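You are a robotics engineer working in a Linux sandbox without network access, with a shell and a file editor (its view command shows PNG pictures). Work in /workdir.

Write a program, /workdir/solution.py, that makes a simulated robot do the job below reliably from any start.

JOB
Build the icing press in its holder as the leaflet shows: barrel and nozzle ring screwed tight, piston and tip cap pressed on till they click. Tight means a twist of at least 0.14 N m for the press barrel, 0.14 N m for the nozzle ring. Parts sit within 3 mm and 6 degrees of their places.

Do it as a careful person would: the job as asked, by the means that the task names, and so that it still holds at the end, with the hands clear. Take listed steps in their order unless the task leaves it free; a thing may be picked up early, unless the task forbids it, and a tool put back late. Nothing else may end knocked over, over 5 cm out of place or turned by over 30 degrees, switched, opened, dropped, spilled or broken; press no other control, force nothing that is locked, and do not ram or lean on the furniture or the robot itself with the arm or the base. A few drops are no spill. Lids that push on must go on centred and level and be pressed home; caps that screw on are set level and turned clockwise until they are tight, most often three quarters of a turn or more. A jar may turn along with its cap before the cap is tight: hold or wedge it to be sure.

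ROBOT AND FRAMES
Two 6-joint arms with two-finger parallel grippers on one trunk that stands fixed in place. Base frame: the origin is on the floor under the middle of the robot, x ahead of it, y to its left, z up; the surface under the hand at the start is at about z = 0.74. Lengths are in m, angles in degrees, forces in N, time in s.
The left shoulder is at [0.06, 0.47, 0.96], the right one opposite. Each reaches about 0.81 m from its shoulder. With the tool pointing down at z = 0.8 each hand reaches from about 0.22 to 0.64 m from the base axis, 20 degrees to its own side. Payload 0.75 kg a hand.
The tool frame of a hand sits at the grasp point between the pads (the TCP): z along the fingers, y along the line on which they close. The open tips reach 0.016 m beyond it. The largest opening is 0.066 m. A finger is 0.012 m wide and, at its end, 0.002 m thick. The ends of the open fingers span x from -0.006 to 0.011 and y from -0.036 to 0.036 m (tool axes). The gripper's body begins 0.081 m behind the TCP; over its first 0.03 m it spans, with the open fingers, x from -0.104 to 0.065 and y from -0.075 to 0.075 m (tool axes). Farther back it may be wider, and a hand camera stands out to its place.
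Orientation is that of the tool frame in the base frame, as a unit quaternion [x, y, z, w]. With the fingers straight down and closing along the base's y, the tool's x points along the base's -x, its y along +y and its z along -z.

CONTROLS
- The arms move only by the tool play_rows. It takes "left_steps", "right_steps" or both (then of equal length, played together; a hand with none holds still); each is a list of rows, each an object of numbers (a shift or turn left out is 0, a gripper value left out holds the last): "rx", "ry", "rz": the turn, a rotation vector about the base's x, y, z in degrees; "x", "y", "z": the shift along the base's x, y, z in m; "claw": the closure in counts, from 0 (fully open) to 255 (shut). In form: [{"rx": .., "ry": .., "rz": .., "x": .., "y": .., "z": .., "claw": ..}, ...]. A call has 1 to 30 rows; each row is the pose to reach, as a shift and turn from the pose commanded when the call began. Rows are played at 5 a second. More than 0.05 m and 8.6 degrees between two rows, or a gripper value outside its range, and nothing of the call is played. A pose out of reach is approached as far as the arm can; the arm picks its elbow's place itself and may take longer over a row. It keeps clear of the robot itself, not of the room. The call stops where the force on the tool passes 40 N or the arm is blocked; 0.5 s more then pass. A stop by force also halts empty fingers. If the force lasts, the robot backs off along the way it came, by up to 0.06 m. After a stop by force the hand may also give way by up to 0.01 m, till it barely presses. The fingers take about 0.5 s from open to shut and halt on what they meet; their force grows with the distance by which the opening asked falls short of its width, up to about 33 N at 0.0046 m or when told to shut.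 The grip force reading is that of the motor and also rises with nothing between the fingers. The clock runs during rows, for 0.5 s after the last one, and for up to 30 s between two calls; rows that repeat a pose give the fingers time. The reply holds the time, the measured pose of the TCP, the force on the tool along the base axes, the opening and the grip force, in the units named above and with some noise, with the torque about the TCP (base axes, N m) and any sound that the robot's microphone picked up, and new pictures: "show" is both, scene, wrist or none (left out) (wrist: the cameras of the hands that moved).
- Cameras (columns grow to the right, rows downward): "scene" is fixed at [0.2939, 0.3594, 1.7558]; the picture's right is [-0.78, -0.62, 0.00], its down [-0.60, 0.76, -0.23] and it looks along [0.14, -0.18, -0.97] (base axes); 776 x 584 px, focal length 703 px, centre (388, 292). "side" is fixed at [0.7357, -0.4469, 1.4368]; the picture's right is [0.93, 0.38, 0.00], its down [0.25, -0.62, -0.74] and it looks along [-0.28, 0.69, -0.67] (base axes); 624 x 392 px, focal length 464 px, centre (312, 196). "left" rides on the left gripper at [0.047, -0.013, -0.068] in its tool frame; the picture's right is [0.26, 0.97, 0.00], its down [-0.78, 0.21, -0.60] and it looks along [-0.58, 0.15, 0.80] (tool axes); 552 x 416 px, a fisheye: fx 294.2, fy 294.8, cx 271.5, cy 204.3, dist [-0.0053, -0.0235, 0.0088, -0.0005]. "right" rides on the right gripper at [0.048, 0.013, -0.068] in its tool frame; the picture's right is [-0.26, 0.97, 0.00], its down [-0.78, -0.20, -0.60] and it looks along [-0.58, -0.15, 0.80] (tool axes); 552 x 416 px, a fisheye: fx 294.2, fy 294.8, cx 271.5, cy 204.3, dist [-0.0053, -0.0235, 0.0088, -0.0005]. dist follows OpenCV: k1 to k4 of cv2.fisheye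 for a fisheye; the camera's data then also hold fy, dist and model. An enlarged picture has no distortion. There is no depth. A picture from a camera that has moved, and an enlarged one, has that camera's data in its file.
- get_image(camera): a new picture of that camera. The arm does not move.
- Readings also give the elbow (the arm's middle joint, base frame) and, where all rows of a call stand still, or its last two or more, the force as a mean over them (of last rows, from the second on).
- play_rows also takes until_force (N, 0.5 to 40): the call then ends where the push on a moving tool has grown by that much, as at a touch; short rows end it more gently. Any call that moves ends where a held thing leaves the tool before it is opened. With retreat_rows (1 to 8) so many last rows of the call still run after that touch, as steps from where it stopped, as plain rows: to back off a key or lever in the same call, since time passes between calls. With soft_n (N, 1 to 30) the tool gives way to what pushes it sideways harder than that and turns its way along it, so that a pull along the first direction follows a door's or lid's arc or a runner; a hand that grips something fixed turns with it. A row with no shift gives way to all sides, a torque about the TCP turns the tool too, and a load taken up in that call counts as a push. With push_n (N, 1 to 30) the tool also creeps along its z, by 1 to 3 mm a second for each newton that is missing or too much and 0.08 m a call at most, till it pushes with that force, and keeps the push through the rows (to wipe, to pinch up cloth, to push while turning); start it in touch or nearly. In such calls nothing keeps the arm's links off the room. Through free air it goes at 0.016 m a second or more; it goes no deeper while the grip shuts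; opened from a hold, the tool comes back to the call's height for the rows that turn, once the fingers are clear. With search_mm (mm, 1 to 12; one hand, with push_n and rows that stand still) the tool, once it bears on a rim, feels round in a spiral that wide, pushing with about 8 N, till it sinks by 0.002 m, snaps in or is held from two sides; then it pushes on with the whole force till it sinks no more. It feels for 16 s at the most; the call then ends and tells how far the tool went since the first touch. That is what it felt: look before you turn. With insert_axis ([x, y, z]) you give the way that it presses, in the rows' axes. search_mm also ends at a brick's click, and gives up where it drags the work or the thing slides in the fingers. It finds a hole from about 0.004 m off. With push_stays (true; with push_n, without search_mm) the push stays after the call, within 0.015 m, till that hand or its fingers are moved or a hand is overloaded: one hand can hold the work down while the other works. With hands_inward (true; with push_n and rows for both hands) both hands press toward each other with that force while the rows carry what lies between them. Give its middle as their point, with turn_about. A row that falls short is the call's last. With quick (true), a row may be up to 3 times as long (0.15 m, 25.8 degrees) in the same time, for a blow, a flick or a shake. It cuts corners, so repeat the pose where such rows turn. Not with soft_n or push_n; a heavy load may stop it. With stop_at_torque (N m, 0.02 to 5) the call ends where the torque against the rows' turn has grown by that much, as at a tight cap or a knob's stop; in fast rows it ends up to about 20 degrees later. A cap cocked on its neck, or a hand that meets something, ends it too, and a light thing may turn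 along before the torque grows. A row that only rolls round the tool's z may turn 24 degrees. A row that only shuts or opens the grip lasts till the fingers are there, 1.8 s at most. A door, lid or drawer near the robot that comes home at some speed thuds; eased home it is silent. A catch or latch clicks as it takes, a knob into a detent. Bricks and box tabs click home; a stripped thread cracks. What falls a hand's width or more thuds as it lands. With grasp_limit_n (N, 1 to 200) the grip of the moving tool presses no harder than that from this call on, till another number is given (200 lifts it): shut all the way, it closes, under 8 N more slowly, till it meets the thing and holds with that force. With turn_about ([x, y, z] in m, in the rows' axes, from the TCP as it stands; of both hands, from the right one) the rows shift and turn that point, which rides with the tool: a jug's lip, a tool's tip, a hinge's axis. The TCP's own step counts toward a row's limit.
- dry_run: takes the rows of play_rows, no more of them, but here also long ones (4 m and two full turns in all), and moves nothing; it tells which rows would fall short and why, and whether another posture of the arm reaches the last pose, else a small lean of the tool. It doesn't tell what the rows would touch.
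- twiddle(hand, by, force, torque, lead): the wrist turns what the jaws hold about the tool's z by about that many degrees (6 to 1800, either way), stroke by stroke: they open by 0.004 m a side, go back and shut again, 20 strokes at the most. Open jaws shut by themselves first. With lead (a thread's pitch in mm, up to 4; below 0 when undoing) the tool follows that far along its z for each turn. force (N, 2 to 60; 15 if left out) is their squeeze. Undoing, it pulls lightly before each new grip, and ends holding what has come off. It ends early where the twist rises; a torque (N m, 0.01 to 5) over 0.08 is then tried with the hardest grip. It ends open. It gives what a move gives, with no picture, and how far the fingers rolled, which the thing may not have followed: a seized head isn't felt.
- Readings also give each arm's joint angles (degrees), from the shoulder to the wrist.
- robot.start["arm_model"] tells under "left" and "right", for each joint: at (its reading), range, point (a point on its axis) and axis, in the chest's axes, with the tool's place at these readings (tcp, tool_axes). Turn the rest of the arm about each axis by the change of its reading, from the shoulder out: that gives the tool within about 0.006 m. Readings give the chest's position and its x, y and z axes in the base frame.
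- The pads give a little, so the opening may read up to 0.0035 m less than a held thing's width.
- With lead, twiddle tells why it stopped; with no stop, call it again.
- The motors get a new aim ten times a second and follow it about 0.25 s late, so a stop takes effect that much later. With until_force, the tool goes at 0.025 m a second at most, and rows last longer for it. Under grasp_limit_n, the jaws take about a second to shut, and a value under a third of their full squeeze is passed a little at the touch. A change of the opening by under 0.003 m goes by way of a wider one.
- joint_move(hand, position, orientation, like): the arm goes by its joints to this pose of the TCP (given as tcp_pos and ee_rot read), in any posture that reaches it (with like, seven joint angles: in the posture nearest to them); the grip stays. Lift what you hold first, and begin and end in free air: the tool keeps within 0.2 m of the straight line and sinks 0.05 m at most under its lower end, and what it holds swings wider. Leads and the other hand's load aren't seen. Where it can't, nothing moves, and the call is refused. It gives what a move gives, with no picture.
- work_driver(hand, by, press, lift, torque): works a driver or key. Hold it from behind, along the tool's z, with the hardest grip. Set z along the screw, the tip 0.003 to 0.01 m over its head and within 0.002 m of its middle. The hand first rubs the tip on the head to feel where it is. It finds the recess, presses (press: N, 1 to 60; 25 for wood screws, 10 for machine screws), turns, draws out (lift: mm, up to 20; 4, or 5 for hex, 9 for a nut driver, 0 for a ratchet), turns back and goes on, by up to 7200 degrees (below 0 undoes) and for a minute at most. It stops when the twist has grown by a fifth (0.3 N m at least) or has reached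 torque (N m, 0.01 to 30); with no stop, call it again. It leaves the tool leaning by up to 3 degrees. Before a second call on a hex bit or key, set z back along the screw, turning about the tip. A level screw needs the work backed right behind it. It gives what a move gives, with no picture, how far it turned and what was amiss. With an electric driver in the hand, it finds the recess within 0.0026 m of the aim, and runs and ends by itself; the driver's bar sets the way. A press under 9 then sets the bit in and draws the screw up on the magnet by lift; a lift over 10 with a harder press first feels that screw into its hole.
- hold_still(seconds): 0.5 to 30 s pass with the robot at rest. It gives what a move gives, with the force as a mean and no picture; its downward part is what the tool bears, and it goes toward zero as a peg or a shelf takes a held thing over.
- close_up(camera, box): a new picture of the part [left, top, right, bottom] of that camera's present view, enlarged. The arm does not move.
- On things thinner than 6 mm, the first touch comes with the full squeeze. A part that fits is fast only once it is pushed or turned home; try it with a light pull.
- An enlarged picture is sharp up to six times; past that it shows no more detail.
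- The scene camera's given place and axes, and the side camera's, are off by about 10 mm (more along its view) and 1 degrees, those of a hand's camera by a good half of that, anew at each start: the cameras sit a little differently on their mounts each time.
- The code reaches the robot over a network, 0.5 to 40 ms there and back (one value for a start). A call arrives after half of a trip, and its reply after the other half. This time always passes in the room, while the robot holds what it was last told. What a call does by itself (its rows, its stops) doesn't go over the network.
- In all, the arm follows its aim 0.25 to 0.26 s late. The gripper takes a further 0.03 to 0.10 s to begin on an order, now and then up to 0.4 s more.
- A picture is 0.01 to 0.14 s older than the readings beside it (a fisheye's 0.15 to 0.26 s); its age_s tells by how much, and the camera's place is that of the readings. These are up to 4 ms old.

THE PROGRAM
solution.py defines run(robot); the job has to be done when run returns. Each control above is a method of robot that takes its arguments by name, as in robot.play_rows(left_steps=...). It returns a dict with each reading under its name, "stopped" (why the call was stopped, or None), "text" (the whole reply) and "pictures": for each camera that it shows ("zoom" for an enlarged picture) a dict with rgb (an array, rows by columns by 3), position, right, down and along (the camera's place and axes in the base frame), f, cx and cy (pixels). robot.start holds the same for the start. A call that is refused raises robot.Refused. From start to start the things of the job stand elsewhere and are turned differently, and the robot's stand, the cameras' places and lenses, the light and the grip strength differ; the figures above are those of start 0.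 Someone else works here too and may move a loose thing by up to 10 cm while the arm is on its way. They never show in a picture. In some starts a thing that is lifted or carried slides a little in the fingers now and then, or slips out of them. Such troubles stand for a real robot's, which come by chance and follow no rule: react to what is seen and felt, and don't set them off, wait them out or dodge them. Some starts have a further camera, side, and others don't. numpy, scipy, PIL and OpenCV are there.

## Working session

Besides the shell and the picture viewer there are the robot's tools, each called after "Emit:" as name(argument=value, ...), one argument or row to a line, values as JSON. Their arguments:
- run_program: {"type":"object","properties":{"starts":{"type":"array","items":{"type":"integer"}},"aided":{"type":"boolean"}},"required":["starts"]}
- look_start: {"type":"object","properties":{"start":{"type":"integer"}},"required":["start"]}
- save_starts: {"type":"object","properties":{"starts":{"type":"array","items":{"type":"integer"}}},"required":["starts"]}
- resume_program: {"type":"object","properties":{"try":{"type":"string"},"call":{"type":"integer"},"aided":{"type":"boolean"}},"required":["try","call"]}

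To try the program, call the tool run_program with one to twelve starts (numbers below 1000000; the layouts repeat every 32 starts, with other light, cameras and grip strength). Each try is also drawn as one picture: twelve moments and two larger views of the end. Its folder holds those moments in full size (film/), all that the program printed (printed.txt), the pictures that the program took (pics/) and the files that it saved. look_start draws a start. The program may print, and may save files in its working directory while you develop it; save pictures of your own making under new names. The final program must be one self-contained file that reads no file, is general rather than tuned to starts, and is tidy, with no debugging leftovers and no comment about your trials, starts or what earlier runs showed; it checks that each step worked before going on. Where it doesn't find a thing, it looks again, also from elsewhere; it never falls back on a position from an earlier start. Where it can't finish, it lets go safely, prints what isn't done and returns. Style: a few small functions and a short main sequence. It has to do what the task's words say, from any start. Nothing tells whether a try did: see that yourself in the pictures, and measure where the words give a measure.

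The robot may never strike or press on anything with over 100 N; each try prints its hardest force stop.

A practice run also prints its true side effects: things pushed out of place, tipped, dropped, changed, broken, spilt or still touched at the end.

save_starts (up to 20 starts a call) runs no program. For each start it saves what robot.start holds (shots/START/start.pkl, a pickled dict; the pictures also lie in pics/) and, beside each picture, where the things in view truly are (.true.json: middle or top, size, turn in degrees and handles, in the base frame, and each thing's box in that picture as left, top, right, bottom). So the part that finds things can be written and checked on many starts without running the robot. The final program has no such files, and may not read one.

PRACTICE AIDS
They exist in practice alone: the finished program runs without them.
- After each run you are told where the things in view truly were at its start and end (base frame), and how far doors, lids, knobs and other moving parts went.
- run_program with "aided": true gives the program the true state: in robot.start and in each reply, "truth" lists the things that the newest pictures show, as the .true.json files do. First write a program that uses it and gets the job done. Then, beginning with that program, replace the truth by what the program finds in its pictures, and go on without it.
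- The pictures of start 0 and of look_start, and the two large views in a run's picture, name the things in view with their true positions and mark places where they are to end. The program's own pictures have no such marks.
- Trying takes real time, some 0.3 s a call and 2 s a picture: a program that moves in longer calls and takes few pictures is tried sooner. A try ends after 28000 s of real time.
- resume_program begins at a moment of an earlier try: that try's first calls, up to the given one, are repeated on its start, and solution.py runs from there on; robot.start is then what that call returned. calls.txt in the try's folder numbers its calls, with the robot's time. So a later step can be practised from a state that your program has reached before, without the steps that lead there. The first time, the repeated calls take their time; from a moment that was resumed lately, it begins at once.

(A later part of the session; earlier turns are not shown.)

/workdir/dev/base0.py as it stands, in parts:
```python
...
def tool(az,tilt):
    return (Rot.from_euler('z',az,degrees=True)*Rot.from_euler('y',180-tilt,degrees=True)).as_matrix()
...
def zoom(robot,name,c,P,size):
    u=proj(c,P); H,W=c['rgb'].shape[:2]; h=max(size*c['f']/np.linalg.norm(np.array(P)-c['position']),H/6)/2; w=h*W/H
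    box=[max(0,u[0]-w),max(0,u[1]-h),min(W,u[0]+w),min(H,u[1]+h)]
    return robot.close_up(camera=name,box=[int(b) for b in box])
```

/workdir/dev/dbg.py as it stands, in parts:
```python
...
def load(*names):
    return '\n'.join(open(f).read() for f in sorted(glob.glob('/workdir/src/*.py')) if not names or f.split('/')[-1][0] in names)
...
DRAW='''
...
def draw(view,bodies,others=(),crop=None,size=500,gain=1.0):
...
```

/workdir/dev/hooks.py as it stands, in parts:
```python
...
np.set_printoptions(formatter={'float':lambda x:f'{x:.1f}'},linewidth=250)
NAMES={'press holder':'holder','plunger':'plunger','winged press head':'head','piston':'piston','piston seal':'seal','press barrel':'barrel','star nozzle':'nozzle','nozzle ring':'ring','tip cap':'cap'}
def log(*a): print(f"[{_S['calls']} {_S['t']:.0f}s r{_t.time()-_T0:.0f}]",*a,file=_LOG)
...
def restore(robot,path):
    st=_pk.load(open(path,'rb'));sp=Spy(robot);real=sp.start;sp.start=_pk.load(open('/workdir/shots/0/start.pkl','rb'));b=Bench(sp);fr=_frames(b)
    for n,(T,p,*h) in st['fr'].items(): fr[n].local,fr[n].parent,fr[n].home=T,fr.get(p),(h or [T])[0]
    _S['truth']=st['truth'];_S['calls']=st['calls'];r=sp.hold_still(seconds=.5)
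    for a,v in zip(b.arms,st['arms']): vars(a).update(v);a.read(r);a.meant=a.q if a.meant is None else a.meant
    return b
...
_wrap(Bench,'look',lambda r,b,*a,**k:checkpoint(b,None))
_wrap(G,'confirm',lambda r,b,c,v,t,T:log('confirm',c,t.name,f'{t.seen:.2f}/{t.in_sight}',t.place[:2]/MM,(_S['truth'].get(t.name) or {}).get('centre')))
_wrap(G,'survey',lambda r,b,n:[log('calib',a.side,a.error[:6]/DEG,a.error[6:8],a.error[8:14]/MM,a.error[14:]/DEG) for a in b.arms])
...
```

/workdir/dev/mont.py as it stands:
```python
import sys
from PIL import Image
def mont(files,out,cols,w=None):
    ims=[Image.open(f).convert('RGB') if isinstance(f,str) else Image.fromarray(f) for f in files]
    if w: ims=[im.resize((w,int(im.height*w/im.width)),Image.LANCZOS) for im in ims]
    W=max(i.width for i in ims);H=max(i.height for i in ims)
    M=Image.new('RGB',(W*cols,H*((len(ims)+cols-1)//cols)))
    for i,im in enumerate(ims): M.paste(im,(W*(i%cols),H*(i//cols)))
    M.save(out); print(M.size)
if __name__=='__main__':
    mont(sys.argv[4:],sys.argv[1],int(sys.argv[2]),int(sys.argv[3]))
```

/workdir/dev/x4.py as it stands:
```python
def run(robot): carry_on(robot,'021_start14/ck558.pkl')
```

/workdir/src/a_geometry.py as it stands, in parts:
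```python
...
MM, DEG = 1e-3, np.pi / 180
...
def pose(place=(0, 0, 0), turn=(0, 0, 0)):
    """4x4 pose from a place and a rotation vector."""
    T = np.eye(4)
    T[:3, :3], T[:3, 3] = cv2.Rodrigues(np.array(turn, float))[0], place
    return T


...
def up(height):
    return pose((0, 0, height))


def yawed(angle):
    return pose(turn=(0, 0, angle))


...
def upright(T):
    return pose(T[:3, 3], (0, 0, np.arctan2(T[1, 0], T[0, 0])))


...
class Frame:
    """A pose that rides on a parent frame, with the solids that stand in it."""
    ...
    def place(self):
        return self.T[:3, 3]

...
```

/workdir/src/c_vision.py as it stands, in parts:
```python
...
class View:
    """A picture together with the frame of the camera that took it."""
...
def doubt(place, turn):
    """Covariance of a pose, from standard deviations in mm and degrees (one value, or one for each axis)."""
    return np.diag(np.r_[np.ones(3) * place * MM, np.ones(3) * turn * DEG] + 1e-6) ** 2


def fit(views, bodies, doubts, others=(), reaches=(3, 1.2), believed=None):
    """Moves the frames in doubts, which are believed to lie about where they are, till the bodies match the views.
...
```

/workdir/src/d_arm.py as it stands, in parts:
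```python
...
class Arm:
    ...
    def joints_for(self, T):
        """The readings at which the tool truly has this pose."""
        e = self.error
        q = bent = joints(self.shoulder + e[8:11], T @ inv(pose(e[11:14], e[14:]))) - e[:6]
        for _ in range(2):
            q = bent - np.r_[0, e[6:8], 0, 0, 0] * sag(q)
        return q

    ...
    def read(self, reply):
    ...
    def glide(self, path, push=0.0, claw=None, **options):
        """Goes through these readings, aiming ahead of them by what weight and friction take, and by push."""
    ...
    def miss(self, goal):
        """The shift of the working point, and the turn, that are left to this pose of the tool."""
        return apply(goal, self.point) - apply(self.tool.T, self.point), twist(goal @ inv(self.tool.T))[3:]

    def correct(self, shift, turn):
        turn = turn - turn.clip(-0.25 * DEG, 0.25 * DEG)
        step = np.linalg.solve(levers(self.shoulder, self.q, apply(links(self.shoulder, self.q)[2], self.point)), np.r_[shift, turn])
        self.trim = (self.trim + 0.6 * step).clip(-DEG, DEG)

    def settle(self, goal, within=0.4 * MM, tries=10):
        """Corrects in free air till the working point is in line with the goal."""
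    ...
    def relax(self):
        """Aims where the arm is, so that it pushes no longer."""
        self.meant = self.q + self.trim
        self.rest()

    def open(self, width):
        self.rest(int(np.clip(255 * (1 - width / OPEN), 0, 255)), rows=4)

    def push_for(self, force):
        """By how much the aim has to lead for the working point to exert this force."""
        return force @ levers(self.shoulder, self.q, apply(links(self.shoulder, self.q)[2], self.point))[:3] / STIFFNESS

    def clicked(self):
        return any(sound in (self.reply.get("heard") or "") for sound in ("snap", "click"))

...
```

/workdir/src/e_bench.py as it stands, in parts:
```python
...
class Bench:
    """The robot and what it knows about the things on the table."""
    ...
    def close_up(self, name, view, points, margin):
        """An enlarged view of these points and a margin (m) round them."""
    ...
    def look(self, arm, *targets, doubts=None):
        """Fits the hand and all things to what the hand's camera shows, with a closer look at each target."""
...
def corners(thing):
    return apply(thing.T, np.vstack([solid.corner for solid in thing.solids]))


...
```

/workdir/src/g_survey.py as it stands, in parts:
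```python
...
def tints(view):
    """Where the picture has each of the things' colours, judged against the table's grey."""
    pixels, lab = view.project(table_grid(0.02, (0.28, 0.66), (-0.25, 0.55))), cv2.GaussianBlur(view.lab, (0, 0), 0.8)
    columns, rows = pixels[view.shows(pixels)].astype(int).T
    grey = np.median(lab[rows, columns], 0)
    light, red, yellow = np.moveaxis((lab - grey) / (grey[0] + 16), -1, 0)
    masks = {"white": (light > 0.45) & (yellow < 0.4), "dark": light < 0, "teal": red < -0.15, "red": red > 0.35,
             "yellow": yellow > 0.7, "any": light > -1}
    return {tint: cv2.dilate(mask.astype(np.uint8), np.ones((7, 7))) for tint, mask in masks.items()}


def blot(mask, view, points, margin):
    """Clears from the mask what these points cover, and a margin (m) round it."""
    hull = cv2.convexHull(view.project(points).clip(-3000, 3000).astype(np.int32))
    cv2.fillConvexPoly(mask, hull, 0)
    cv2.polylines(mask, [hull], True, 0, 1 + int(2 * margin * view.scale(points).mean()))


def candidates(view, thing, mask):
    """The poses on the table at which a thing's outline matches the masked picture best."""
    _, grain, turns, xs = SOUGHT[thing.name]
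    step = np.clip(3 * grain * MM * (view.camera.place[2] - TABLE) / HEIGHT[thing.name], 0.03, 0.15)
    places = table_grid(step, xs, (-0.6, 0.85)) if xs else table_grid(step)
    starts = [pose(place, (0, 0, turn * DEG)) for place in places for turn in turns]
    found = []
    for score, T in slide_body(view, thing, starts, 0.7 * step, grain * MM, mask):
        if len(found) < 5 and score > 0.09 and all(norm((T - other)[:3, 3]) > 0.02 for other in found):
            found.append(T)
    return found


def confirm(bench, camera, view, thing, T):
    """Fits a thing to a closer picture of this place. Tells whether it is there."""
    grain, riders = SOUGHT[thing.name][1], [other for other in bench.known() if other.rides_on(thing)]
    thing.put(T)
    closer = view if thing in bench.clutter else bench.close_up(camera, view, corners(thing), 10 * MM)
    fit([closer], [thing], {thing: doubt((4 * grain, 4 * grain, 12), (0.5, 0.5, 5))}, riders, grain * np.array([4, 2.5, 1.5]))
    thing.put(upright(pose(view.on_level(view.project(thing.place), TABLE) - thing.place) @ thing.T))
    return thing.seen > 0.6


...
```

```bash
cd /workdir && cut -c1-230 runs/023_start14/log.txt | head -70
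```

```text
[559 544s r4] PLAN nozzle right tilt 12 [36.4 69.0 43.5 -0.4 54.6 -8.2] [270.0 -0.0 740.0 0.0 0.0 0.0]
[568 576s r29] look1 r w44.8 nozzle 0.70/204 [179.5 -300.2 -0.1 0.0 -0.0] TRUE [179.0 -303.0] z0 tilt0 
[573 580s r35] look2 r w44.8 nozzle 0.81/194 [179.1 -300.9 -0.1 -0.0 -0.0] TRUE [179.0 -303.0] z0 tilt0 
[595 595s r53] look3 r w27.4 nozzle 0.88/162 [180.2 -300.5 29.8 0.0 0.2] inhand [8.5 1.2 22.7 -12.0 -0.3] TRUE [181.0 -302.0] z30 tilt1 
[599 603s r67] look4 r w27.4 nozzle 0.84/162 [-105.9 -178.0 27.1 3.6 -2.5] inhand [7.5 -0.1 21.7 -8.0 0.8] TRUE [-104.0 -179.0] z28 tilt1 
[605 608s r77] look5 r w27.4 nozzle 0.81/162 [-104.6 -179.9 9.2 0.4 -0.3] inhand [7.5 -0.1 21.6 -7.5 0.8] TRUE [-104.0 -180.0] z9 tilt4 
[618 617s r93] lowered False [1.2 0.4 -1.1] [1.0 -0.6 5.2]
[622 619s r97] look6 r w27.4 nozzle 0.78/158 [-104.6 -178.4 -0.1 4.4 -2.0] inhand [6.0 -0.2 21.3 -2.7 0.9] TRUE [-103.0 -180.0] z0 tilt0 
[634 627s r108] look7 r w45.2 nozzle 0.87/200 [-104.2 -179.0 -0.1 2.4 -1.5] TRUE [-103.0 -180.0] z0 tilt0 
[634 627s r108] PLAN nozzle left tilt 0 [-64.7 60.6 59.3 -2.1 63.8 22.6] None
[644 664s r141] look8 l w44.8 nozzle 0.03/212 [-104.2 -179.0 -0.1 2.4 -1.5] TRUE [-132.0 -95.0] z0 tilt0 noz0.0
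[647 666s r144] look9 l w44.8 nozzle 0.01/206 [-129.5 -162.2 -0.1 2.4 -1.5] TRUE [-132.0 -95.0] z0 tilt0 noz0.0
[647 666s r145] SETBACK the nozzle is not where it should be
[655 687s r164] confirm scene leaflet 0.66/56 [576.0 -391.5] None
[655 687s r164] confirm scene biscuit tin 0.54/119 [784.9 -135.5] [0.58, 0.71, 0.782]
[655 687s r164] confirm scene biscuit tin 0.55/128 [704.5 -68.3] [0.58, 0.71, 0.782]
[655 687s r164] confirm scene biscuit tin 0.54/128 [622.5 -133.4] [0.58, 0.71, 0.782]
[655 687s r164] confirm scene biscuit tin 0.59/132 [562.6 -175.5] [0.58, 0.71, 0.782]
[655 687s r164] confirm scene biscuit tin 0.24/128 [893.7 27.3] [0.58, 0.71, 0.782]
[655 687s r164] confirm scene cake tin 0.67/56 [441.7 720.7] [0.57, -0.31, 0.777]
[656 687s r170] confirm scene holder 0.51/74 [719.2 -329.6] [0.375, 0.181, 0.774]
[657 687s r171] confirm scene holder 0.51/111 [677.3 -377.3] [0.375, 0.181, 0.774]
[658 687s r172] confirm scene holder 0.25/115 [425.9 614.4] [0.375, 0.181, 0.774]
[659 687s r173] confirm scene holder 0.79/236 [426.1 188.8] [0.375, 0.181, 0.774]
[660 687s r174] confirm scene ring 0.85/157 [644.3 305.8] [0.417, 0.412, 0.749]
[661 687s r175] confirm scene cap 0.74/87 [509.9 102.2] [0.495, 0.195, 0.75]
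[662 687s r177] confirm scene nozzle 0.78/104 [256.8 240.3] [0.243, 0.086, 0.76]
[662 687s r177] calib left [-0.1 0.3 -0.3 0.3 -1.2 3.6] [-0.1 -0.3] [-4.5 0.5 0.7 -0.8 -0.2 -0.1] [0.0 0.2 0.1]
[662 687s r177] calib right [-0.4 -0.4 -0.3 2.4 1.9 -0.6] [0.3 -0.1] [6.1 -2.3 0.4 -0.7 0.2 0.2] [-0.0 -0.2 -0.0]
[662 687s r177] PLAN nozzle left tilt 12 [-43.5 34.5 113.5 -13.0 42.9 142.8] None
[668 705s r191] look10 l w44.8 nozzle 0.00/200 [-169.4 51.6 0.0 0.0 0.0] TRUE [-132.0 -95.0] z0 tilt0 noz0.0
[671 706s r194] look11 l w44.8 nozzle 0.01/214 [-146.4 67.5 0.0 0.0 0.0] TRUE [-132.0 -95.0] z0 tilt0 noz0.0
[671 706s r194] SETBACK the nozzle is not where it should be
[678 720s r207] confirm scene biscuit tin 0.49/128 [718.9 -61.2] [0.58, 0.71, 0.782]
[678 720s r208] confirm scene biscuit tin 0.52/116 [783.9 -130.1] [0.58, 0.71, 0.782]
[678 720s r208] confirm scene biscuit tin 0.50/130 [623.0 -129.0] [0.58, 0.71, 0.782]
[678 720s r208] confirm scene biscuit tin 0.52/124 [534.2 -279.7] [0.58, 0.71, 0.782]
[678 720s r208] confirm scene biscuit tin 0.49/129 [542.9 -175.5] [0.58, 0.71, 0.782]
[679 720s r212] confirm scene holder 0.64/70 [724.9 -335.8] [0.375, 0.181, 0.774]
[680 720s r213] confirm scene ring 0.85/158 [643.5 305.6] [0.417, 0.412, 0.749]
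[681 720s r214] confirm scene cap 0.92/88 [509.5 102.6] [0.495, 0.195, 0.75]
[682 720s r216] confirm scene nozzle 0.77/104 [256.8 237.3] [0.243, 0.086, 0.76]
[682 720s r216] calib left [-0.1 0.3 -0.3 0.3 -1.2 3.6] [-0.1 -0.3] [-4.5 0.5 0.7 -0.8 -0.2 -0.1] [0.0 0.2 0.1]
[682 720s r216] calib right [-0.4 -0.4 -0.3 2.4 1.9 -0.6] [0.3 -0.1] [6.1 -2.3 0.4 -0.7 0.2 0.2] [-0.0 -0.2 -0.0]
[682 720s r217] SETBACK no arm can bring the nozzle to its place
[687 730s r222] confirm scene biscuit tin 0.57/128 [706.1 -67.5] [0.58, 0.71, 0.782]
[687 730s r222] confirm scene biscuit tin 0.52/114 [787.1 -135.2] [0.58, 0.71, 0.782]
[687 730s r222] confirm scene biscuit tin 0.49/130 [622.2 -128.2] [0.58, 0.71, 0.782]
[687 730s r222] confirm scene biscuit tin 0.67/74 [982.8 358.1] [0.58, 0.71, 0.782]
[688 730s r227] confirm scene holder 0.53/92 [692.2 -362.9] [0.375, 0.181, 0.774]
[689 730s r227] confirm scene holder 0.72/241 [423.4 190.5] [0.375, 0.181, 0.774]
[690 730s r229] confirm scene ring 0.82/158 [642.8 305.6] [0.417, 0.412, 0.749]
[691 730s r232] confirm scene cap 0.92/88 [509.1 102.9] [0.495, 0.195, 0.75]
[692 730s r233] confirm scene nozzle 0.77/103 [256.9 237.8] [0.243, 0.086, 0.76]
[692 730s r233] calib left [-0.1 0.3 -0.3 0.3 -1.2 3.6] [-0.1 -0.3] [-4.5 0.5 0.7 -0.8 -0.2 -0.1] [0.0 0.2 0.1]
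[692 730s r233] calib right [-0.4 -0.4 -0.3 2.4 1.9 -0.6] [0.3 -0.1] [6.1 -2.3 0.4 -0.7 0.2 0.2] [-0.0 -0.2 -0.0]
[692 730s r234] PLAN nozzle left tilt 12 [-43.8 34.7 113.1 -13.0 43.1 142.5] None
[698 747s r247] look12 l w44.8 nozzle 0.01/202 [-166.6 47.2 0.0 0.0 0.0] TRUE [-132.0 -95.0] z0 tilt0 noz0.0
[701 748s r250] look13 l w44.8 nozzle 0.04/218 [-144.1 65.6 0.0 0.0 0.0] TRUE [-132.0 -95.0] z0 tilt0 noz0.0
[701 748s r250] SETBACK the nozzle is not where it should be
[709 762s r269] confirm scene holder 0.39/210 [707.6 -254.9] [0.375, 0.181, 0.774]
[710 762s r270] confirm scene holder 0.62/237 [423.0 190.7] [0.375, 0.181, 0.774]
[711 762s r271] confirm scene ring 0.87/156 [642.3 305.6] [0.417, 0.412, 0.749]
[712 762s r272] confirm scene cap 0.92/88 [507.7 104.4] [0.495, 0.195, 0.75]
[713 762s r274] confirm scene nozzle 0.78/104 [256.9 240.1] [0.243, 0.086, 0.76]
[713 762s r274] calib left [-0.1 0.3 -0.3 0.3 -1.2 3.6] [-0.1 -0.3] [-4.5 0.5 0.7 -0.8 -0.2 -0.1] [0.0 0.2 0.1]
[713 762s r274] calib right [-0.4 -0.4 -0.3 2.4 1.9 -0.6] [0.3 -0.1] [6.1 -2.3 0.4 -0.7 0.2 0.2] [-0.0 -0.2 -0.0]
[713 762s r274] PLAN nozzle left tilt 12 [-43.5 34.6 113.4 -12.9 43.0 142.9] None
[719 779s r285] look14 l w44.8 nozzle 0.01/204 [-166.1 49.3 0.0 0.0 0.0] TRUE [-132.0 -95.0] z0 tilt0 noz0.0
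[722 780s r288] look15 l w44.8 nozzle 0.02/214 [-143.1 65.3 0.0 0.0 0.0] TRUE [-132.0 -95.0] z0 tilt0 noz0.0
```

```bash
cd /workdir && python - <<'E'
s=open('dev/hooks.py').read()
s=s.replace("open('/workdir/shots/0/start.pkl','rb')","open(f\"/workdir/shots/{int(path.split('_start')[1].split('/')[0])%32}/start.pkl\",'rb')")
s=s.replace("log('confirm',c,t.name,f'{t.seen:.2f}/{t.in_sight}',t.place[:2]/MM,(_S['truth'].get(t.name) or {}).get('centre'))","log('confirm',c,t.name,r,f'{t.seen:.2f}/{t.in_sight}',t.place[:2]/MM,(_S['truth'].get(t.name) or {}).get('centre'))")
s=s.replace("NAMES={'press holder'","NAMES={'press leaflet':'leaflet','press holder'")
open('dev/hooks.py','w').write(s)
s=open('src/g_survey.py').read()
s=s.replace('''def confirm(bench, camera, view, thing, T):''','''def confirm(bench, camera, view, thing, T):''')
s=s.replace('''    closer = view if thing in bench.clutter else bench.close_up(camera, view, corners(thing), 10 * MM)
    fit([closer], [thing], {thing: doubt((4 * grain, 4 * grain, 12), (0.5, 0.5, 5))}, riders, grain * np.array([4, 2.5, 1.5]))
''','''    closer = view if thing in bench.clutter else bench.close_up(camera, view, corners(thing), 10 * MM)
    reaches = np.geomspace(4 * grain, grain if thing in bench.clutter else 2, 4)
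    fit([closer], [thing], {thing: doubt((4 * grain, 4 * grain, 12), (0.5, 0.5, 5))}, riders, reaches)
''')
s=s.replace('''        if len(found) < 5 and score > 0.09 and all(norm((T - other)[:3, 3]) > 0.02 for other in found):
            found.append(T)
''','''        if len(found) < 5 and score > 0.09 and all(norm((T - other)[:3, 3]) > 0.02 for other in found):
            around = np.ones_like(mask)
            blot(around, view, corners(Frame(T, None, thing.solids)), 0)
            found += [T] * (cv2.mean(mask, 1 - around)[0] > 0.55)
''')
s=s.replace('"dark": light < 0,','"dark": light < -0.15,').replace('"any": light > -1}','"grey": light < 0.3}').replace('"any"','"grey"')
open('src/g_survey.py','w').write(s)
E
./mk dev/x4.py
```

```text
(no output)
```

Emit:
resume_program(
  try="021_start14",
  call=558,
  aided=true,
)

```text
start 14: the program ran to its end; ended at 1510 s after 1147 calls; force stops 0; side effects: none; picture: runs/024_start14/film.png
truly, at the start (base frame, m): press holder middle [0.375, 0.181, 0.774], turned 90.0 degrees; plunger middle [0.258, 0.291, 0.789], turned -3.0 degrees; winged press head middle [0.411, 0.024, 0.75], turned -21.0 degrees; piston seal middle [0.53, 0.297, 0.744], turned -21.0 degrees; star nozzle middle [0.554, -0.122, 0.76], turned 29.0 degrees; piston middle [0.615, 0.196, 0.75], turned 78.0 degrees; press barrel middle [0.496, 0.411, 0.793], turned 2.0 degrees; nozzle ring middle [0.417, 0.412, 0.749], turned -72.0 degrees; tip cap middle [0.495, 0.195, 0.75], turned 27.0 degrees; lid middle [0.58, 0.71, 0.828], turned -90.0 degrees; cake tin middle [0.57, -0.31, 0.777], turned -90.0 degrees; biscuit tin middle [0.58, 0.71, 0.782], turned -90.0 degrees
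truly, at the end (base frame, m): press holder middle [0.375, 0.18, 0.774], turned 90.0 degrees; plunger middle [0.375, 0.18, 0.813], turned -1.0 degrees; winged press head middle [0.376, 0.179, 0.806], turned 90.0 degrees; piston seal middle [0.375, 0.18, 0.866], turned -12.0 degrees; star nozzle middle [0.238, 0.085, 0.76], turned 74.0 degrees; piston middle [0.375, 0.18, 0.863], turned -62.0 degrees; press barrel middle [0.376, 0.179, 0.859], turned -35.0 degrees; nozzle ring middle [0.417, 0.412, 0.749], turned -72.0 degrees; tip cap middle [0.495, 0.195, 0.75], turned 27.0 degrees; lid middle [0.58, 0.71, 0.828], turned -90.0 degrees; biscuit tin middle [0.58, 0.71, 0.782], turned -90.0 degrees
the nozzle is not where it should be; trying again
the nozzle does not go home; trying again
the nozzle does not go home; trying again
the nozzle does not go home; trying again
```

```bash
cd /workdir && grep -v calib runs/024_start14/log.txt | cut -c1-210 | head -50
```

```text
[559 544s r4] PLAN nozzle right tilt 12 [36.4 69.0 43.5 -0.4 54.6 -8.2] [270.0 -0.0 740.0 0.0 0.0 0.0]
[568 576s r30] look1 r w44.8 nozzle 0.69/204 [179.6 -299.8 -0.1 0.0 -0.0] TRUE [179.0 -303.0] z0 tilt0 
[573 580s r36] look2 r w44.8 nozzle 0.78/194 [179.5 -300.9 -0.1 -0.0 0.0] TRUE [179.0 -303.0] z0 tilt0 
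[596 596s r55] look3 r w27.7 nozzle 0.84/166 [179.6 -300.7 29.9 0.0 0.1] inhand [7.0 0.6 20.6 -12.0 -0.0] TRUE [179.0 -303.0] z30 tilt0 
[600 603s r68] look4 r w27.7 nozzle 0.88/166 [-104.9 -179.5 27.0 3.0 -1.5] inhand [6.7 -0.0 19.9 -8.6 0.4] TRUE [-104.0 -181.0] z27 tilt0 
[607 609s r79] look5 r w27.7 nozzle 0.85/166 [-104.5 -180.8 7.2 -0.1 -0.0] inhand [6.7 0.0 19.7 -8.4 0.3] TRUE [-104.0 -182.0] z6 tilt4 
[619 618s r94] lowered False [-0.2 0.1 -0.1] [-1.7 -4.7 5.2]
[623 619s r98] look6 r w27.7 nozzle 0.69/170 [-106.2 -179.4 -0.2 3.5 -1.3] inhand [5.5 -0.1 19.7 -4.7 0.4] TRUE [-104.0 -181.0] z0 tilt0 
[638 630s r111] look7 r w44.5 nozzle 0.89/200 [-105.8 -179.8 -0.3 2.5 -1.6] TRUE [-104.0 -181.0] z0 tilt0 
[638 630s r112] PLAN nozzle left tilt 0 [-64.8 60.7 59.2 -2.1 63.9 22.3] None
[648 667s r141] look8 l w44.8 nozzle 0.01/214 [-105.8 -179.8 -0.3 2.5 -1.6] TRUE [-134.0 -95.0] z0 tilt0 noz0.0
[651 668s r144] look9 l w44.8 nozzle 0.00/206 [-133.4 -165.2 -0.3 2.5 -1.6] TRUE [-134.0 -95.0] z0 tilt0 noz0.0
[651 668s r144] SETBACK the nozzle is not where it should be
[659 689s r165] confirm scene leaflet True 0.91/79 [778.1 128.4] [0.779, 0.129, 0.873]
[659 689s r166] confirm scene biscuit tin False 0.42/65 [631.7 753.5] [0.58, 0.71, 0.782]
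[659 689s r166] confirm scene biscuit tin True 0.76/75 [581.4 709.9] [0.58, 0.71, 0.782]
[659 689s r166] confirm scene cake tin False 0.58/179 [567.0 -312.2] [0.57, -0.31, 0.777]
[659 689s r166] confirm scene cake tin False 0.57/180 [568.3 -310.6] [0.57, -0.31, 0.777]
[660 689s r172] confirm scene holder True 0.93/227 [374.7 180.7] [0.375, 0.181, 0.774]
[661 689s r173] confirm scene ring True 0.95/158 [417.3 412.7] [0.417, 0.412, 0.749]
[662 689s r174] confirm scene cap True 0.92/88 [493.9 194.5] [0.495, 0.195, 0.75]
[663 689s r175] confirm scene nozzle True 0.93/104 [240.0 85.7] [0.241, 0.086, 0.76]
[663 689s r176] PLAN nozzle left tilt 0 [-63.9 45.1 90.6 -0.0 45.6 -68.0] None
[669 710s r190] look10 l w44.8 nozzle 0.45/216 [-135.1 -94.9 -0.0 -0.0 -0.0] TRUE [-134.0 -95.0] z0 tilt0 plu0.5 noz0.5
[672 711s r193] look11 l w44.8 nozzle 0.56/218 [-135.1 -95.3 -0.0 -0.0 -0.0] TRUE [-134.0 -95.0] z0 tilt0 
[678 716s r200] look12 l w44.8 nozzle 0.73/204 [-134.7 -95.1 -0.0 -0.0 -0.0] TRUE [-134.0 -95.0] z0 tilt0 plu0.4
[695 727s r215] look13 l w28.1 nozzle 0.89/158 [-132.5 -95.8 35.2 -3.8 -1.4] inhand [2.2 0.4 19.6 3.6 -1.4] TRUE [-133.0 -96.0] z33 tilt0 
[700 735s r228] look14 l w28.1 nozzle 0.95/219 [2.3 4.2 196.7 1.0 -2.2] inhand [2.9 0.1 20.0 1.6 -0.5] TRUE [3.0 3.0] z195 tilt4 | barrel 0.79/456 [-0.2 -1.3 65.8 1.0 -0.6] TRUE [0.0 -2.0] z66 tilt0 
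[706 739s r238] look15 l w28.1 nozzle 0.93/224 [1.6 -2.9 183.0 0.0 -0.1] inhand [2.9 0.1 20.0 1.5 -0.5] TRUE [2.0 -3.0] z182 tilt2 | barrel 0.77/516 [-0.3 -1.3 65.2 1.0 -0.6] TRUE [0.0 -2.0] z66 tilt0 
[712 744s r246] lowered False [0.6 -0.3 1.1] [-0.3 -0.3 5.4]
[716 745s r252] look16 l w28.1 nozzle 0.89/158 [1.6 -2.5 169.2 -0.5 1.3] inhand [2.8 0.0 20.1 2.9 -0.3] TRUE [2.0 -2.0] z169 tilt0 
[725 752s r267] lowered False [1.9 -0.2 4.3] [0.6 -1.2 11.7]
[729 753s r271] look17 l w28.1 nozzle 0.79/154 [4.3 -2.7 171.5 0.0 1.3] inhand [2.6 0.0 19.8 3.4 0.3] TRUE [5.0 -3.0] z171 tilt4 
[747 766s r294] lowered False [-0.0 -0.3 3.0] [-2.7 3.9 7.2]
[751 768s r299] look18 l w28.1 nozzle 0.88/156 [0.3 -1.1 171.2 3.0 -5.2] inhand [3.2 -0.1 19.3 -1.8 0.6] TRUE [2.0 -3.0] z167 tilt9 
[755 772s r305] lowered False [0.9 -0.2 5.8] [-0.9 1.1 7.0]
[759 773s r309] look19 l w28.1 nozzle 0.88/156 [1.9 -2.3 172.4 0.1 0.1] inhand [3.2 -0.1 19.3 -2.0 0.7] TRUE [2.0 -3.0] z171 tilt2 
[776 786s r328] lowered False [1.1 -0.7 4.9] [-2.4 1.5 14.8]
[780 788s r332] look20 l w28.1 nozzle 0.92/158 [3.7 -2.1 172.7 -2.4 3.1] inhand [2.3 0.3 18.9 1.6 -0.3] TRUE [3.0 -1.0] z172 tilt1 
[793 798s r348] lowered False [0.9 -0.3 5.0] [1.9 -0.9 11.0]
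[797 799s r354] look21 l w28.1 nozzle 0.93/156 [-0.5 -1.8 172.5 -1.6 0.8] inhand [2.9 0.1 18.7 2.9 -1.2] TRUE [-1.0 -1.0] z172 tilt1 
[806 806s r367] lowered False [-0.1 0.8 5.1] [-1.1 2.1 9.2]
[810 808s r373] look22 l w28.1 nozzle 0.90/154 [2.9 -2.4 172.3 0.8 0.4] inhand [2.9 -0.0 18.6 3.1 -0.3] TRUE [3.0 -2.0] z171 tilt2 
[826 820s r392] lowered False [-0.7 -0.3 5.2] [-1.5 1.5 9.0]
[830 821s r397] look23 l w28.1 nozzle 0.92/160 [1.3 -0.8 172.8 -2.0 2.4] inhand [2.3 0.2 18.4 5.9 -1.0] TRUE [1.0 0.0] z172 tilt0 
[845 833s r414] lowered False [0.7 0.2 5.9] [0.5 -0.7 10.0]
[849 834s r420] look24 l w28.1 nozzle 0.92/158 [0.3 -3.2 173.2 -0.6 -0.3] inhand [2.3 0.3 18.4 5.8 -1.3] TRUE [0.0 -3.0] z171 tilt3 
[868 849s r441] lowered False [-0.3 -0.1 5.5] [0.1 0.4 17.0]
[872 850s r446] look25 l w28.1 nozzle 0.89/158 [3.7 -0.9 172.1 1.0 1.1] inhand [2.6 -0.0 18.9 6.0 -0.1] TRUE [4.0 0.0] z171 tilt2 
[881 857s r457] lowered False [0.7 0.0 4.8] [2.0 -0.5 10.7]
```

```bash
cd /workdir && grep -A1 lowered runs/024_start14/log.txt | grep look | sed -E 's/.*(look[0-9]+) .*nozzle [0-9./]+ (\[[^]]*\]).*TRUE (.*)/\1 \2 \3/' | tail -n +12 | paste - - | cut -c1-200; ls runs/024_start14/pics | wc -l; python dev/mont.py view/a.png 2 920 runs/024_start14/dbg/{15,16}.jpg
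```

```text
look26 [-0.9 -0.8 172.1 -0.6 0.7] [-1.0 0.0] z172 tilt1 	look27 [1.9 -3.6 172.3 0.4 -3.6] [3.0 -5.0] z169 tilt6 
look28 [3.8 0.4 172.4 -1.1 2.8] [3.0 2.0] z172 tilt1 	look32 [-135.7 -94.5 0.6 1.6 0.1] [-135.0 -95.0] z0 tilt5 
look39 [0.2 -1.1 170.8 3.0 -2.7] [2.0 -2.0] z171 tilt3 	look40 [0.0 -0.7 171.1 1.6 -1.5] [2.0 -2.0] z172 tilt0 
look41 [1.0 -0.5 171.6 1.4 -0.7] [3.0 -1.0] z172 tilt1 	look42 [5.3 -4.7 171.9 -2.7 1.5] [5.0 -4.0] z172 tilt1 
look43 [0.9 -0.6 171.7 1.9 -0.5] [2.0 -1.0] z172 tilt1 	look44 [0.2 -1.3 171.9 -0.2 -1.2] [1.0 -2.0] z172 tilt1 
look45 [4.4 -4.6 171.9 -2.0 1.8] [4.0 -4.0] z172 tilt0 	look46 [0.8 -1.1 172.1 -1.1 2.2] [1.0 0.0] z172 tilt1 
look47 [2.0 -4.2 172.4 1.3 -4.0] [3.0 -4.0] z170 tilt7 	look48 [3.7 -1.3 171.7 0.5 0.8] [4.0 0.0] z172 tilt1 
look49 [-0.1 -2.0 171.6 -0.8 0.2] [0.0 0.0] z172 tilt0 	look50 [2.4 -4.5 171.6 1.2 -2.0] [3.0 -4.0] z170 tilt5 
look51 [1.8 0.2 171.7 -0.3 1.8] [2.0 3.0] z172 tilt1 	look55 [-135.3 -94.2 0.9 -3.4 -1.9] [-136.0 -94.0] z1 tilt0 
look62 [0.1 -1.8 171.9 1.4 -0.8] [1.0 -1.0] z171 tilt2 	look63 [0.3 -2.3 171.5 0.8 -1.6] [1.0 -1.0] z171 tilt3 
look64 [1.4 -1.8 168.2 -0.9 0.7] [2.0 0.0] z168 tilt0 	look71 [-0.2 0.2 172.5 3.4 -0.2] [2.0 0.0] z173 tilt1 
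look72 [-1.1 0.2 171.4 3.8 -1.1] [1.0 0.0] z172 tilt1 	look73 [-2.3 0.5 171.7 4.2 -0.0] [1.0 0.0] z172 tilt1 
look74 [1.1 -1.5 172.3 0.9 -1.7] [2.0 -2.0] z172 tilt4 	look75 [1.3 -0.2 172.1 -1.8 -0.1] [1.0 0.0] z172 tilt4 
look76 [0.7 -0.7 171.1 -2.9 -0.2] [-1.0 0.0] z171 tilt2 	look77 [2.6 -0.1 171.8 -0.0 -0.4] [2.0 0.0] z172 tilt1 
look78 [0.3 0.4 171.2 2.3 0.2] [1.0 1.0] z172 tilt0 rin0.5	look79 [2.1 -2.9 172.6 -1.6 -1.3] [1.0 -3.0] z173 tilt2 
look80 [3.4 -1.3 171.4 0.2 0.1] [3.0 -1.0] z172 tilt1 	look81 [1.0 -1.1 170.4 -9.4 5.0] [-2.0 1.0] z167 tilt10 
look82 [3.8 -2.6 171.8 -0.3 0.0] [4.0 -2.0] z172 tilt1 	look83 [0.9 2.4 172.2 -1.4 2.1] [1.0 3.0] z172 tilt2 
look87 [-136.4 -94.6 0.6 0.1 -0.5] [-136.0 -94.0] z0 tilt4 	
410
(1840, 460)
```

View /workdir/view/a.png

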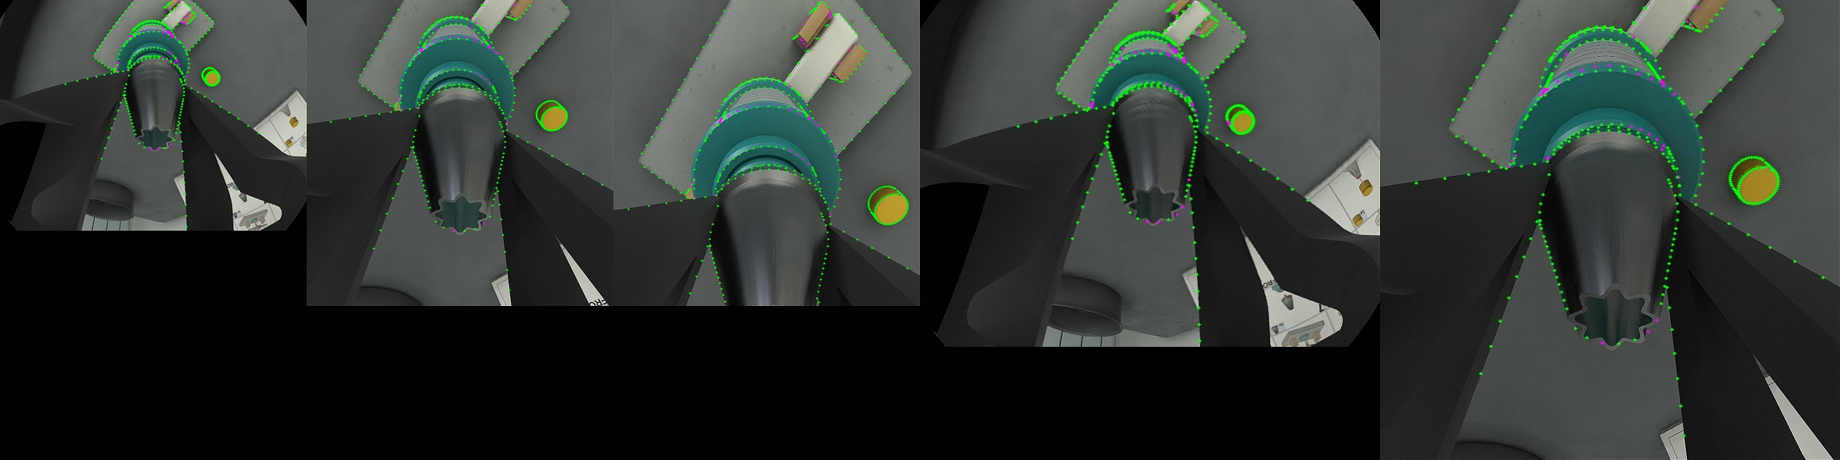

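```bash
cd /workdir && grep -A8 look64 runs/024_start14/log.txt | cut -c1-200 | head -4; python - <<'E'
s=open('src/d_arm.py').read()
s=s.replace('''    def clicked(self):''','''    def bear(self, goal, sink, force):
        """One step in touch with the work: in line with the goal, a little lower than now, and pushing down with the force."""
        goal = up(-self.miss(goal)[0][2] - sink) @ goal
        self.meant = self.q + self.trim
        self.glide([self.joints_for(goal)], self.push_for([0, 0, -force]))
        shift, turn = self.miss(goal)
        self.correct(shift * [0.5, 0.5, 0], turn * [0.5, 0.5, 0])

    def clicked(self):''')
open('src/d_arm.py','w').write(s)
E
cat > dev/x5.py <<'E'
def run(robot):
  try:
    b=restore(robot,'/workdir/runs/024_start14/ck/706.pkl');a=b.arms[0];th=b.things['nozzle'];base=b.things['barrel'];seat=Frame(up(102*MM),base)
    H=upright(th.T);H[:3,3]=0
    def goal(h,n=(0,0),t=0):
        a.point=th.local[:3,3];return pose(seat.place+np.r_[n,h]*MM)@H@yawed(t*DEG)@inv(th.local)
    def st(): return f"{(th.place-seat.place)/MM}F{a.force[2]:.0f}"
    for n in [(0,0),(1.2,0),(-1.2,0),(0,1.2),(0,-1.2),(2,0),(-2,0),(0,2),(0,-2)]:
        a.settle(goal(10),1.5*MM);b.look(a,th,base);a.settle(goal(5.5,n));o=[st()]
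        for k in range(6):
            a.bear(goal(0,n),1*MM,1);o.append(st())
            if a.force[2]>2.5: break
        o.append('|')
        for t in (12,24,12,0,-12,-24,-12,0):
            a.bear(goal(0,n,t),1*MM,2);o.append(st())
            if th.place[2]-seat.place[2]<1.2*MM: break
        log(n,*o);a.relax();b.look(a,th);a.settle(up(8*MM)@a.tool.T,2*MM,3)
  except Exception: log(_tb.format_exc(limit=-2))
E
./mk dev/x5.py
```

```text
[1392 1276s r1177] look64 l w27.7 nozzle 0.91/152 [1.4 -1.8 168.2 -0.9 0.7] inhand [2.0 -0.1 19.5 0.4 0.6] TRUE [2.0 0.0] z168 tilt0 
[1403 1284s r1187] look65 l w44.8 nozzle 0.79/210 [1.3 -1.8 168.6 -4.1 1.5] TRUE [1.0 0.0] z168 tilt0 
[1403 1284s r1188] PLAN nozzle left tilt 0 [-42.5 26.5 84.1 1.5 66.5 -26.8] None
[1408 1290s r1196] look66 l w44.8 nozzle 0.85/222 [1.1 -1.1 169.3 -3.2 2.2] TRUE [1.0 0.0] z168 tilt0 
```

Emit:
resume_program(
  try="024_start14",
  call=706,
  aided=true,
)

```text
start 14: the program ran to its end; ended at 907 s after 244 calls; force stops 0; side effects: press nozzle is still touched; picture: runs/025_start14/film.png
truly, at the start (base frame, m): press holder middle [0.375, 0.181, 0.774], turned 90.0 degrees; plunger middle [0.258, 0.291, 0.789], turned -3.0 degrees; winged press head middle [0.411, 0.024, 0.75], turned -21.0 degrees; piston seal middle [0.53, 0.297, 0.744], turned -21.0 degrees; star nozzle middle [0.554, -0.122, 0.76], turned 29.0 degrees; piston middle [0.615, 0.196, 0.75], turned 78.0 degrees; press barrel middle [0.496, 0.411, 0.793], turned 2.0 degrees; nozzle ring middle [0.417, 0.412, 0.749], turned -72.0 degrees; tip cap middle [0.495, 0.195, 0.75], turned 27.0 degrees; lid middle [0.58, 0.71, 0.828], turned -90.0 degrees; cake tin middle [0.57, -0.31, 0.777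], turned -90.0 degrees; biscuit tin middle [0.58, 0.71, 0.782], turned -90.0 degrees
truly, at the end (base frame, m): press holder middle [0.375, 0.181, 0.774], turned 90.0 degrees; plunger middle [0.375, 0.182, 0.813], turned -1.0 degrees; winged press head middle [0.375, 0.182, 0.806], turned 90.0 degrees; star nozzle middle [0.375, 0.181, 0.939], turned 85.0 degrees; press barrel middle [0.375, 0.182, 0.859], turned -35.0 degrees; nozzle ring middle [0.417, 0.412, 0.749], turned -72.0 degrees; tip cap middle [0.495, 0.195, 0.75], turned 27.0 degrees; press leaflet middle [0.779, 0.129, 0.873], turned -94.0 degrees
```

```bash
cd /workdir && sed -E 's/inhand \[[^]]*\]//; s/^\[[^]]*\] //; s/ l w[0-9.]*//' runs/025_start14/log.txt | cut -c1-330
```

```text
look1 nozzle 0.93/223 [1.5 -2.3 179.6 -0.2 -0.0]  TRUE [2.0 -3.0] z179 tilt2 | barrel 0.80/495 [-0.4 -1.3 65.0 0.9 -0.5] TRUE [0.0 -2.0] z66 tilt0 
(0, 0) [-0.3 -0.1 5.1]F-1 [0.4 0.0 5.0]F2 [-0.2 -0.0 5.1]F2 [0.2 0.2 4.3]F6 | [-1.2 0.8 1.8]F3 [-0.0 0.2 1.6]F2 [0.9 0.7 1.4]F0 [2.1 1.7 1.0]F6
look2 nozzle 0.93/156 [3.0 -1.3 168.5 0.4 1.4]  TRUE [4.0 -1.0] z168 tilt1 
look3 nozzle 0.94/226 [3.7 -0.9 176.9 0.1 -0.1]  TRUE [4.0 -1.0] z176 tilt2 | barrel 0.80/477 [-0.4 -0.1 65.1 0.9 -0.5] TRUE [0.0 0.0] z66 tilt0 
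(1.2, 0) [1.5 -0.1 5.5]F0 [2.1 -0.7 5.4]F1 [1.9 -0.7 5.3]F2 [1.3 -0.4 5.0]F2 [1.6 -0.5 5.0]F4 | [1.3 -0.4 5.1]F5 [0.6 -0.1 4.9]F4 [1.1 -1.0 4.7]F4 [1.6 -1.5 5.1]F2 [1.8 -1.6 5.1]F3 [1.2 -1.1 5.0]F3 [0.9 0.5 5.2]F4 [0.5 1.5 5.2]F5
look4 nozzle 0.91/156 [1.5 0.0 172.2 0.4 0.6]  TRUE [2.0 1.0] z172 tilt1 
look5 nozzle 0.92/229 [2.2 0.0 175.3 -0.6 0.4]  TRUE [2.0 0.0] z175 tilt1 | barrel 0.76/471 [-0.3 0.8 65.0 1.0 -0.5] TRUE [0.0 1.0] z66 tilt0 
(-1.2, 0) [-0.6 -1.3 5.6]F1 [-1.3 -0.6 4.4]F6 | [-0.9 -1.9 4.4]F4 [-1.2 -2.2 4.6]F5 [-1.0 0.1 4.5]F4 [-1.9 1.8 1.1]F3
look6 nozzle 0.93/162 [-0.3 0.7 168.6 -2.3 0.9]  TRUE [-1.0 1.0] z168 tilt1 
look7 nozzle 0.94/224 [-0.3 1.7 177.0 0.1 0.0]  TRUE [0.0 2.0] z176 tilt2 | barrel 0.83/411 [-0.4 1.2 65.1 0.9 -0.5] TRUE [0.0 1.0] z66 tilt0 
(0, 1.2) [-0.3 2.3 7.2]F-0 [1.1 1.6 6.2]F-0 [1.0 1.4 5.5]F3 | [-0.1 1.0 5.5]F4 [-1.1 -0.4 1.9]F3 [0.6 0.9 1.5]F4 [0.5 1.0 1.6]F2 [-0.0 1.1 1.3]F6 [-0.4 0.9 1.3]F4 [-0.2 0.3 1.5]F6 [0.3 -0.4 1.4]F6
look8 nozzle 0.93/158 [1.8 -0.4 168.4 -0.4 1.2]  TRUE [2.0 0.0] z168 tilt1 
look9 nozzle 0.94/227 [2.9 0.9 177.1 0.3 -0.0]  TRUE [3.0 1.0] z176 tilt2 | barrel 0.76/393 [-0.0 1.2 65.2 0.8 -0.6] TRUE [0.0 1.0] z66 tilt0 
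(0, -1.2) [-0.2 -1.4 5.0]F1 [0.3 -1.5 4.6]F4 | [1.2 -3.3 5.0]F5 [0.6 -4.0 5.4]F3 [-1.0 -0.3 5.2]F1 [-0.0 -1.4 5.2]F2 [-0.1 -2.5 5.3]F3 [-0.3 -3.1 5.4]F1 [-1.9 -1.2 5.4]F3 [-0.5 0.4 5.2]F4
look10 nozzle 0.93/156 [1.3 -0.0 172.6 -1.1 0.0]  TRUE [1.0 0.0] z171 tilt2 
look11 nozzle 0.95/230 [-2.1 1.3 179.0 0.9 -0.4]  TRUE [-1.0 1.0] z178 tilt3 | barrel 0.89/375 [-0.3 1.2 66.3 0.1 -0.3] TRUE [0.0 1.0] z66 tilt0 
(2, 0) [0.9 0.2 4.5]F-1 [1.0 -1.1 3.6]F2 [1.8 -1.1 3.4]F7 | [0.5 0.3 0.9]F3
look12 nozzle 0.93/156 [-0.6 1.7 169.6 1.7 -1.2]  TRUE [1.0 1.0] z168 tilt4 
look13 nozzle 0.94/227 [-0.5 1.5 178.4 0.1 -0.2]  TRUE [0.0 1.0] z177 tilt3 | barrel 0.79/450 [-0.4 1.5 65.3 0.9 -0.5] TRUE [0.0 1.0] z66 tilt0 
(-2, 0) [-1.9 -0.1 5.4]F1 [-0.5 0.1 5.4]F3 | [-2.4 -1.9 5.3]F3 [-3.3 -3.1 5.1]F10 [-3.0 -0.1 5.0]F5 [-0.7 1.8 4.9]F6 [0.2 3.0 5.0]F2 [-0.4 3.4 5.0]F3 [-2.0 0.1 4.9]F4 [-3.4 -2.6 5.0]F5
look14 nozzle 0.92/158 [-2.5 -1.5 172.4 -1.2 1.6]  TRUE [-2.0 -2.0] z172 tilt0 
look15 nozzle 0.95/227 [0.7 0.4 176.7 -0.8 0.2]  TRUE [1.0 0.0] z175 tilt3 | barrel 0.74/408 [-0.2 1.4 64.8 0.9 -0.4] TRUE [0.0 1.0] z66 tilt0 
(0, 2) [-0.3 2.1 6.2]F3 [0.5 1.9 6.1]F6 | [1.0 0.2 5.8]F8 [-1.6 -1.3 6.0]F4 [1.2 2.0 5.8]F6 [1.7 3.7 5.6]F10 [2.3 4.4 5.6]F6 [2.8 4.6 5.7]F6 [0.5 2.4 5.5]F7 [-1.5 -0.3 2.3]F2
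look16 nozzle 0.93/162 [-0.5 0.3 168.2 0.4 1.3]  TRUE [0.0 0.0] z168 tilt1 
look17 nozzle 0.95/235 [-1.3 1.4 177.7 0.6 -0.7]  TRUE [-1.0 1.0] z177 tilt2 | barrel 0.92/333 [-0.2 1.4 66.5 0.1 -0.3] TRUE [0.0 1.0] z66 tilt0 
(0, -2) [-0.2 -2.0 5.0]F-0 [0.6 -1.4 4.5]F-1 [-0.4 -1.7 3.5]F0 [-0.4 -2.2 3.5]F1 [-0.6 -2.1 3.6]F-2 [-0.7 -2.0 3.6]F0 [-0.7 -1.9 3.7]F-0 | [-0.7 -4.0 3.4]F6 [-1.3 -5.2 3.4]F6 [3.0 -0.4 3.5]F1 [1.7 -1.8 3.0]F4 [1.7 -2.8 3.1]F4 [0.9 -3.1 3.0]F3 [0.5 -2.2 3.2]F4 [0.1 -1.5 2.8]F4
look18 nozzle 0.92/158 [-0.6 0.1 171.8 0.9 -1.4]  TRUE [0.0 -1.0] z171 tilt3 
```

```bash
cd /workdir
cat > dev/ll.py <<'E'
from dbg import *
exec(load());exec(DRAW)
import os
def load_pic(f):
    d=json.load(open(f));d['rgb']=np.ascontiguousarray(cv2.imread(f[:-5]+'.png')[...,::-1]);return d
def load_look(run,call,side=None):
    class R: start=pickle.load(open(f"/workdir/shots/{int(run.split('_start')[1])%32}/start.pkl",'rb'))
    b=Bench(R);st=pickle.load(open(f'/workdir/runs/{run}/ck/{call}.pkl','rb'))
    fr={**b.things,**{c.name:c for c in b.clutter},**b.cameras,**{a.side:a.tool for a in b.arms},**{a.side+'cam':a.camera for a in b.arms}}
    for n,(T,p,h) in st['fr'].items():
        if n in fr: fr[n].local,fr[n].parent,fr[n].home=T,fr.get(p),h
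    b.done=st.get('done',[])
    for a,v in zip(b.arms,st['arms']):
        vars(a).update(v)
        for f,s in zip(a.fingers,(1,-1)): f.local=pose((0,s*a.width/2,0))
    pics=[];k=call
    while True:
        f=[x for x in glob.glob(f'/workdir/runs/{run}/pics/{k:03}_*.json') if 'true' not in x]
        if not f: return b,None,[]
        pics.insert(0,load_pic(f[0]));k-=1
        if 'zoom' not in f[0]: break
    arm=b.arms['right' in f[0]]
    return b,arm,[View(p,arm.camera) for p in pics]
E
cat > dev/n1.py <<'E'
from ll import *
print(sorted(os.listdir('runs/024_start14/pics'))[-3:],open(glob.glob('runs/024_start14/pics/*zoom.json')[0]).read())
ims=[]
for run,c in (('024_start14',573),('024_start14',669),('024_start14',678),('024_start14',695)):
    b,a,V=load_look(run,c);t=b.things['nozzle'];ims.append(draw(V[1],[t],a.hand,size=470,gain=1.8))
mont(ims,'view/a.png',4)
E
python dev/n1.py
```

```text
['994_left.png', '995_zoom.json', '995_zoom.png'] {"position": [0.3467, 0.2191, 0.998], "right": [0.7433, 0.6685, -0.0223], "down": [0.522, -0.559, 0.6443], "along": [0.4183, -0.4906, -0.7644], "f": 430.6, "cx": 263.3, "cy": 337.3, "age_s": 0.215}Traceback (most recent call last):
  File "/workdir/dev/n1.py", line 5, in <module>
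    b,a,V=load_look(run,c);t=b.things['nozzle'];ims.append(draw(V[1],[t],a.hand,size=470,gain=1.8))
                                                                ~^^^
IndexError: list index out of range
```

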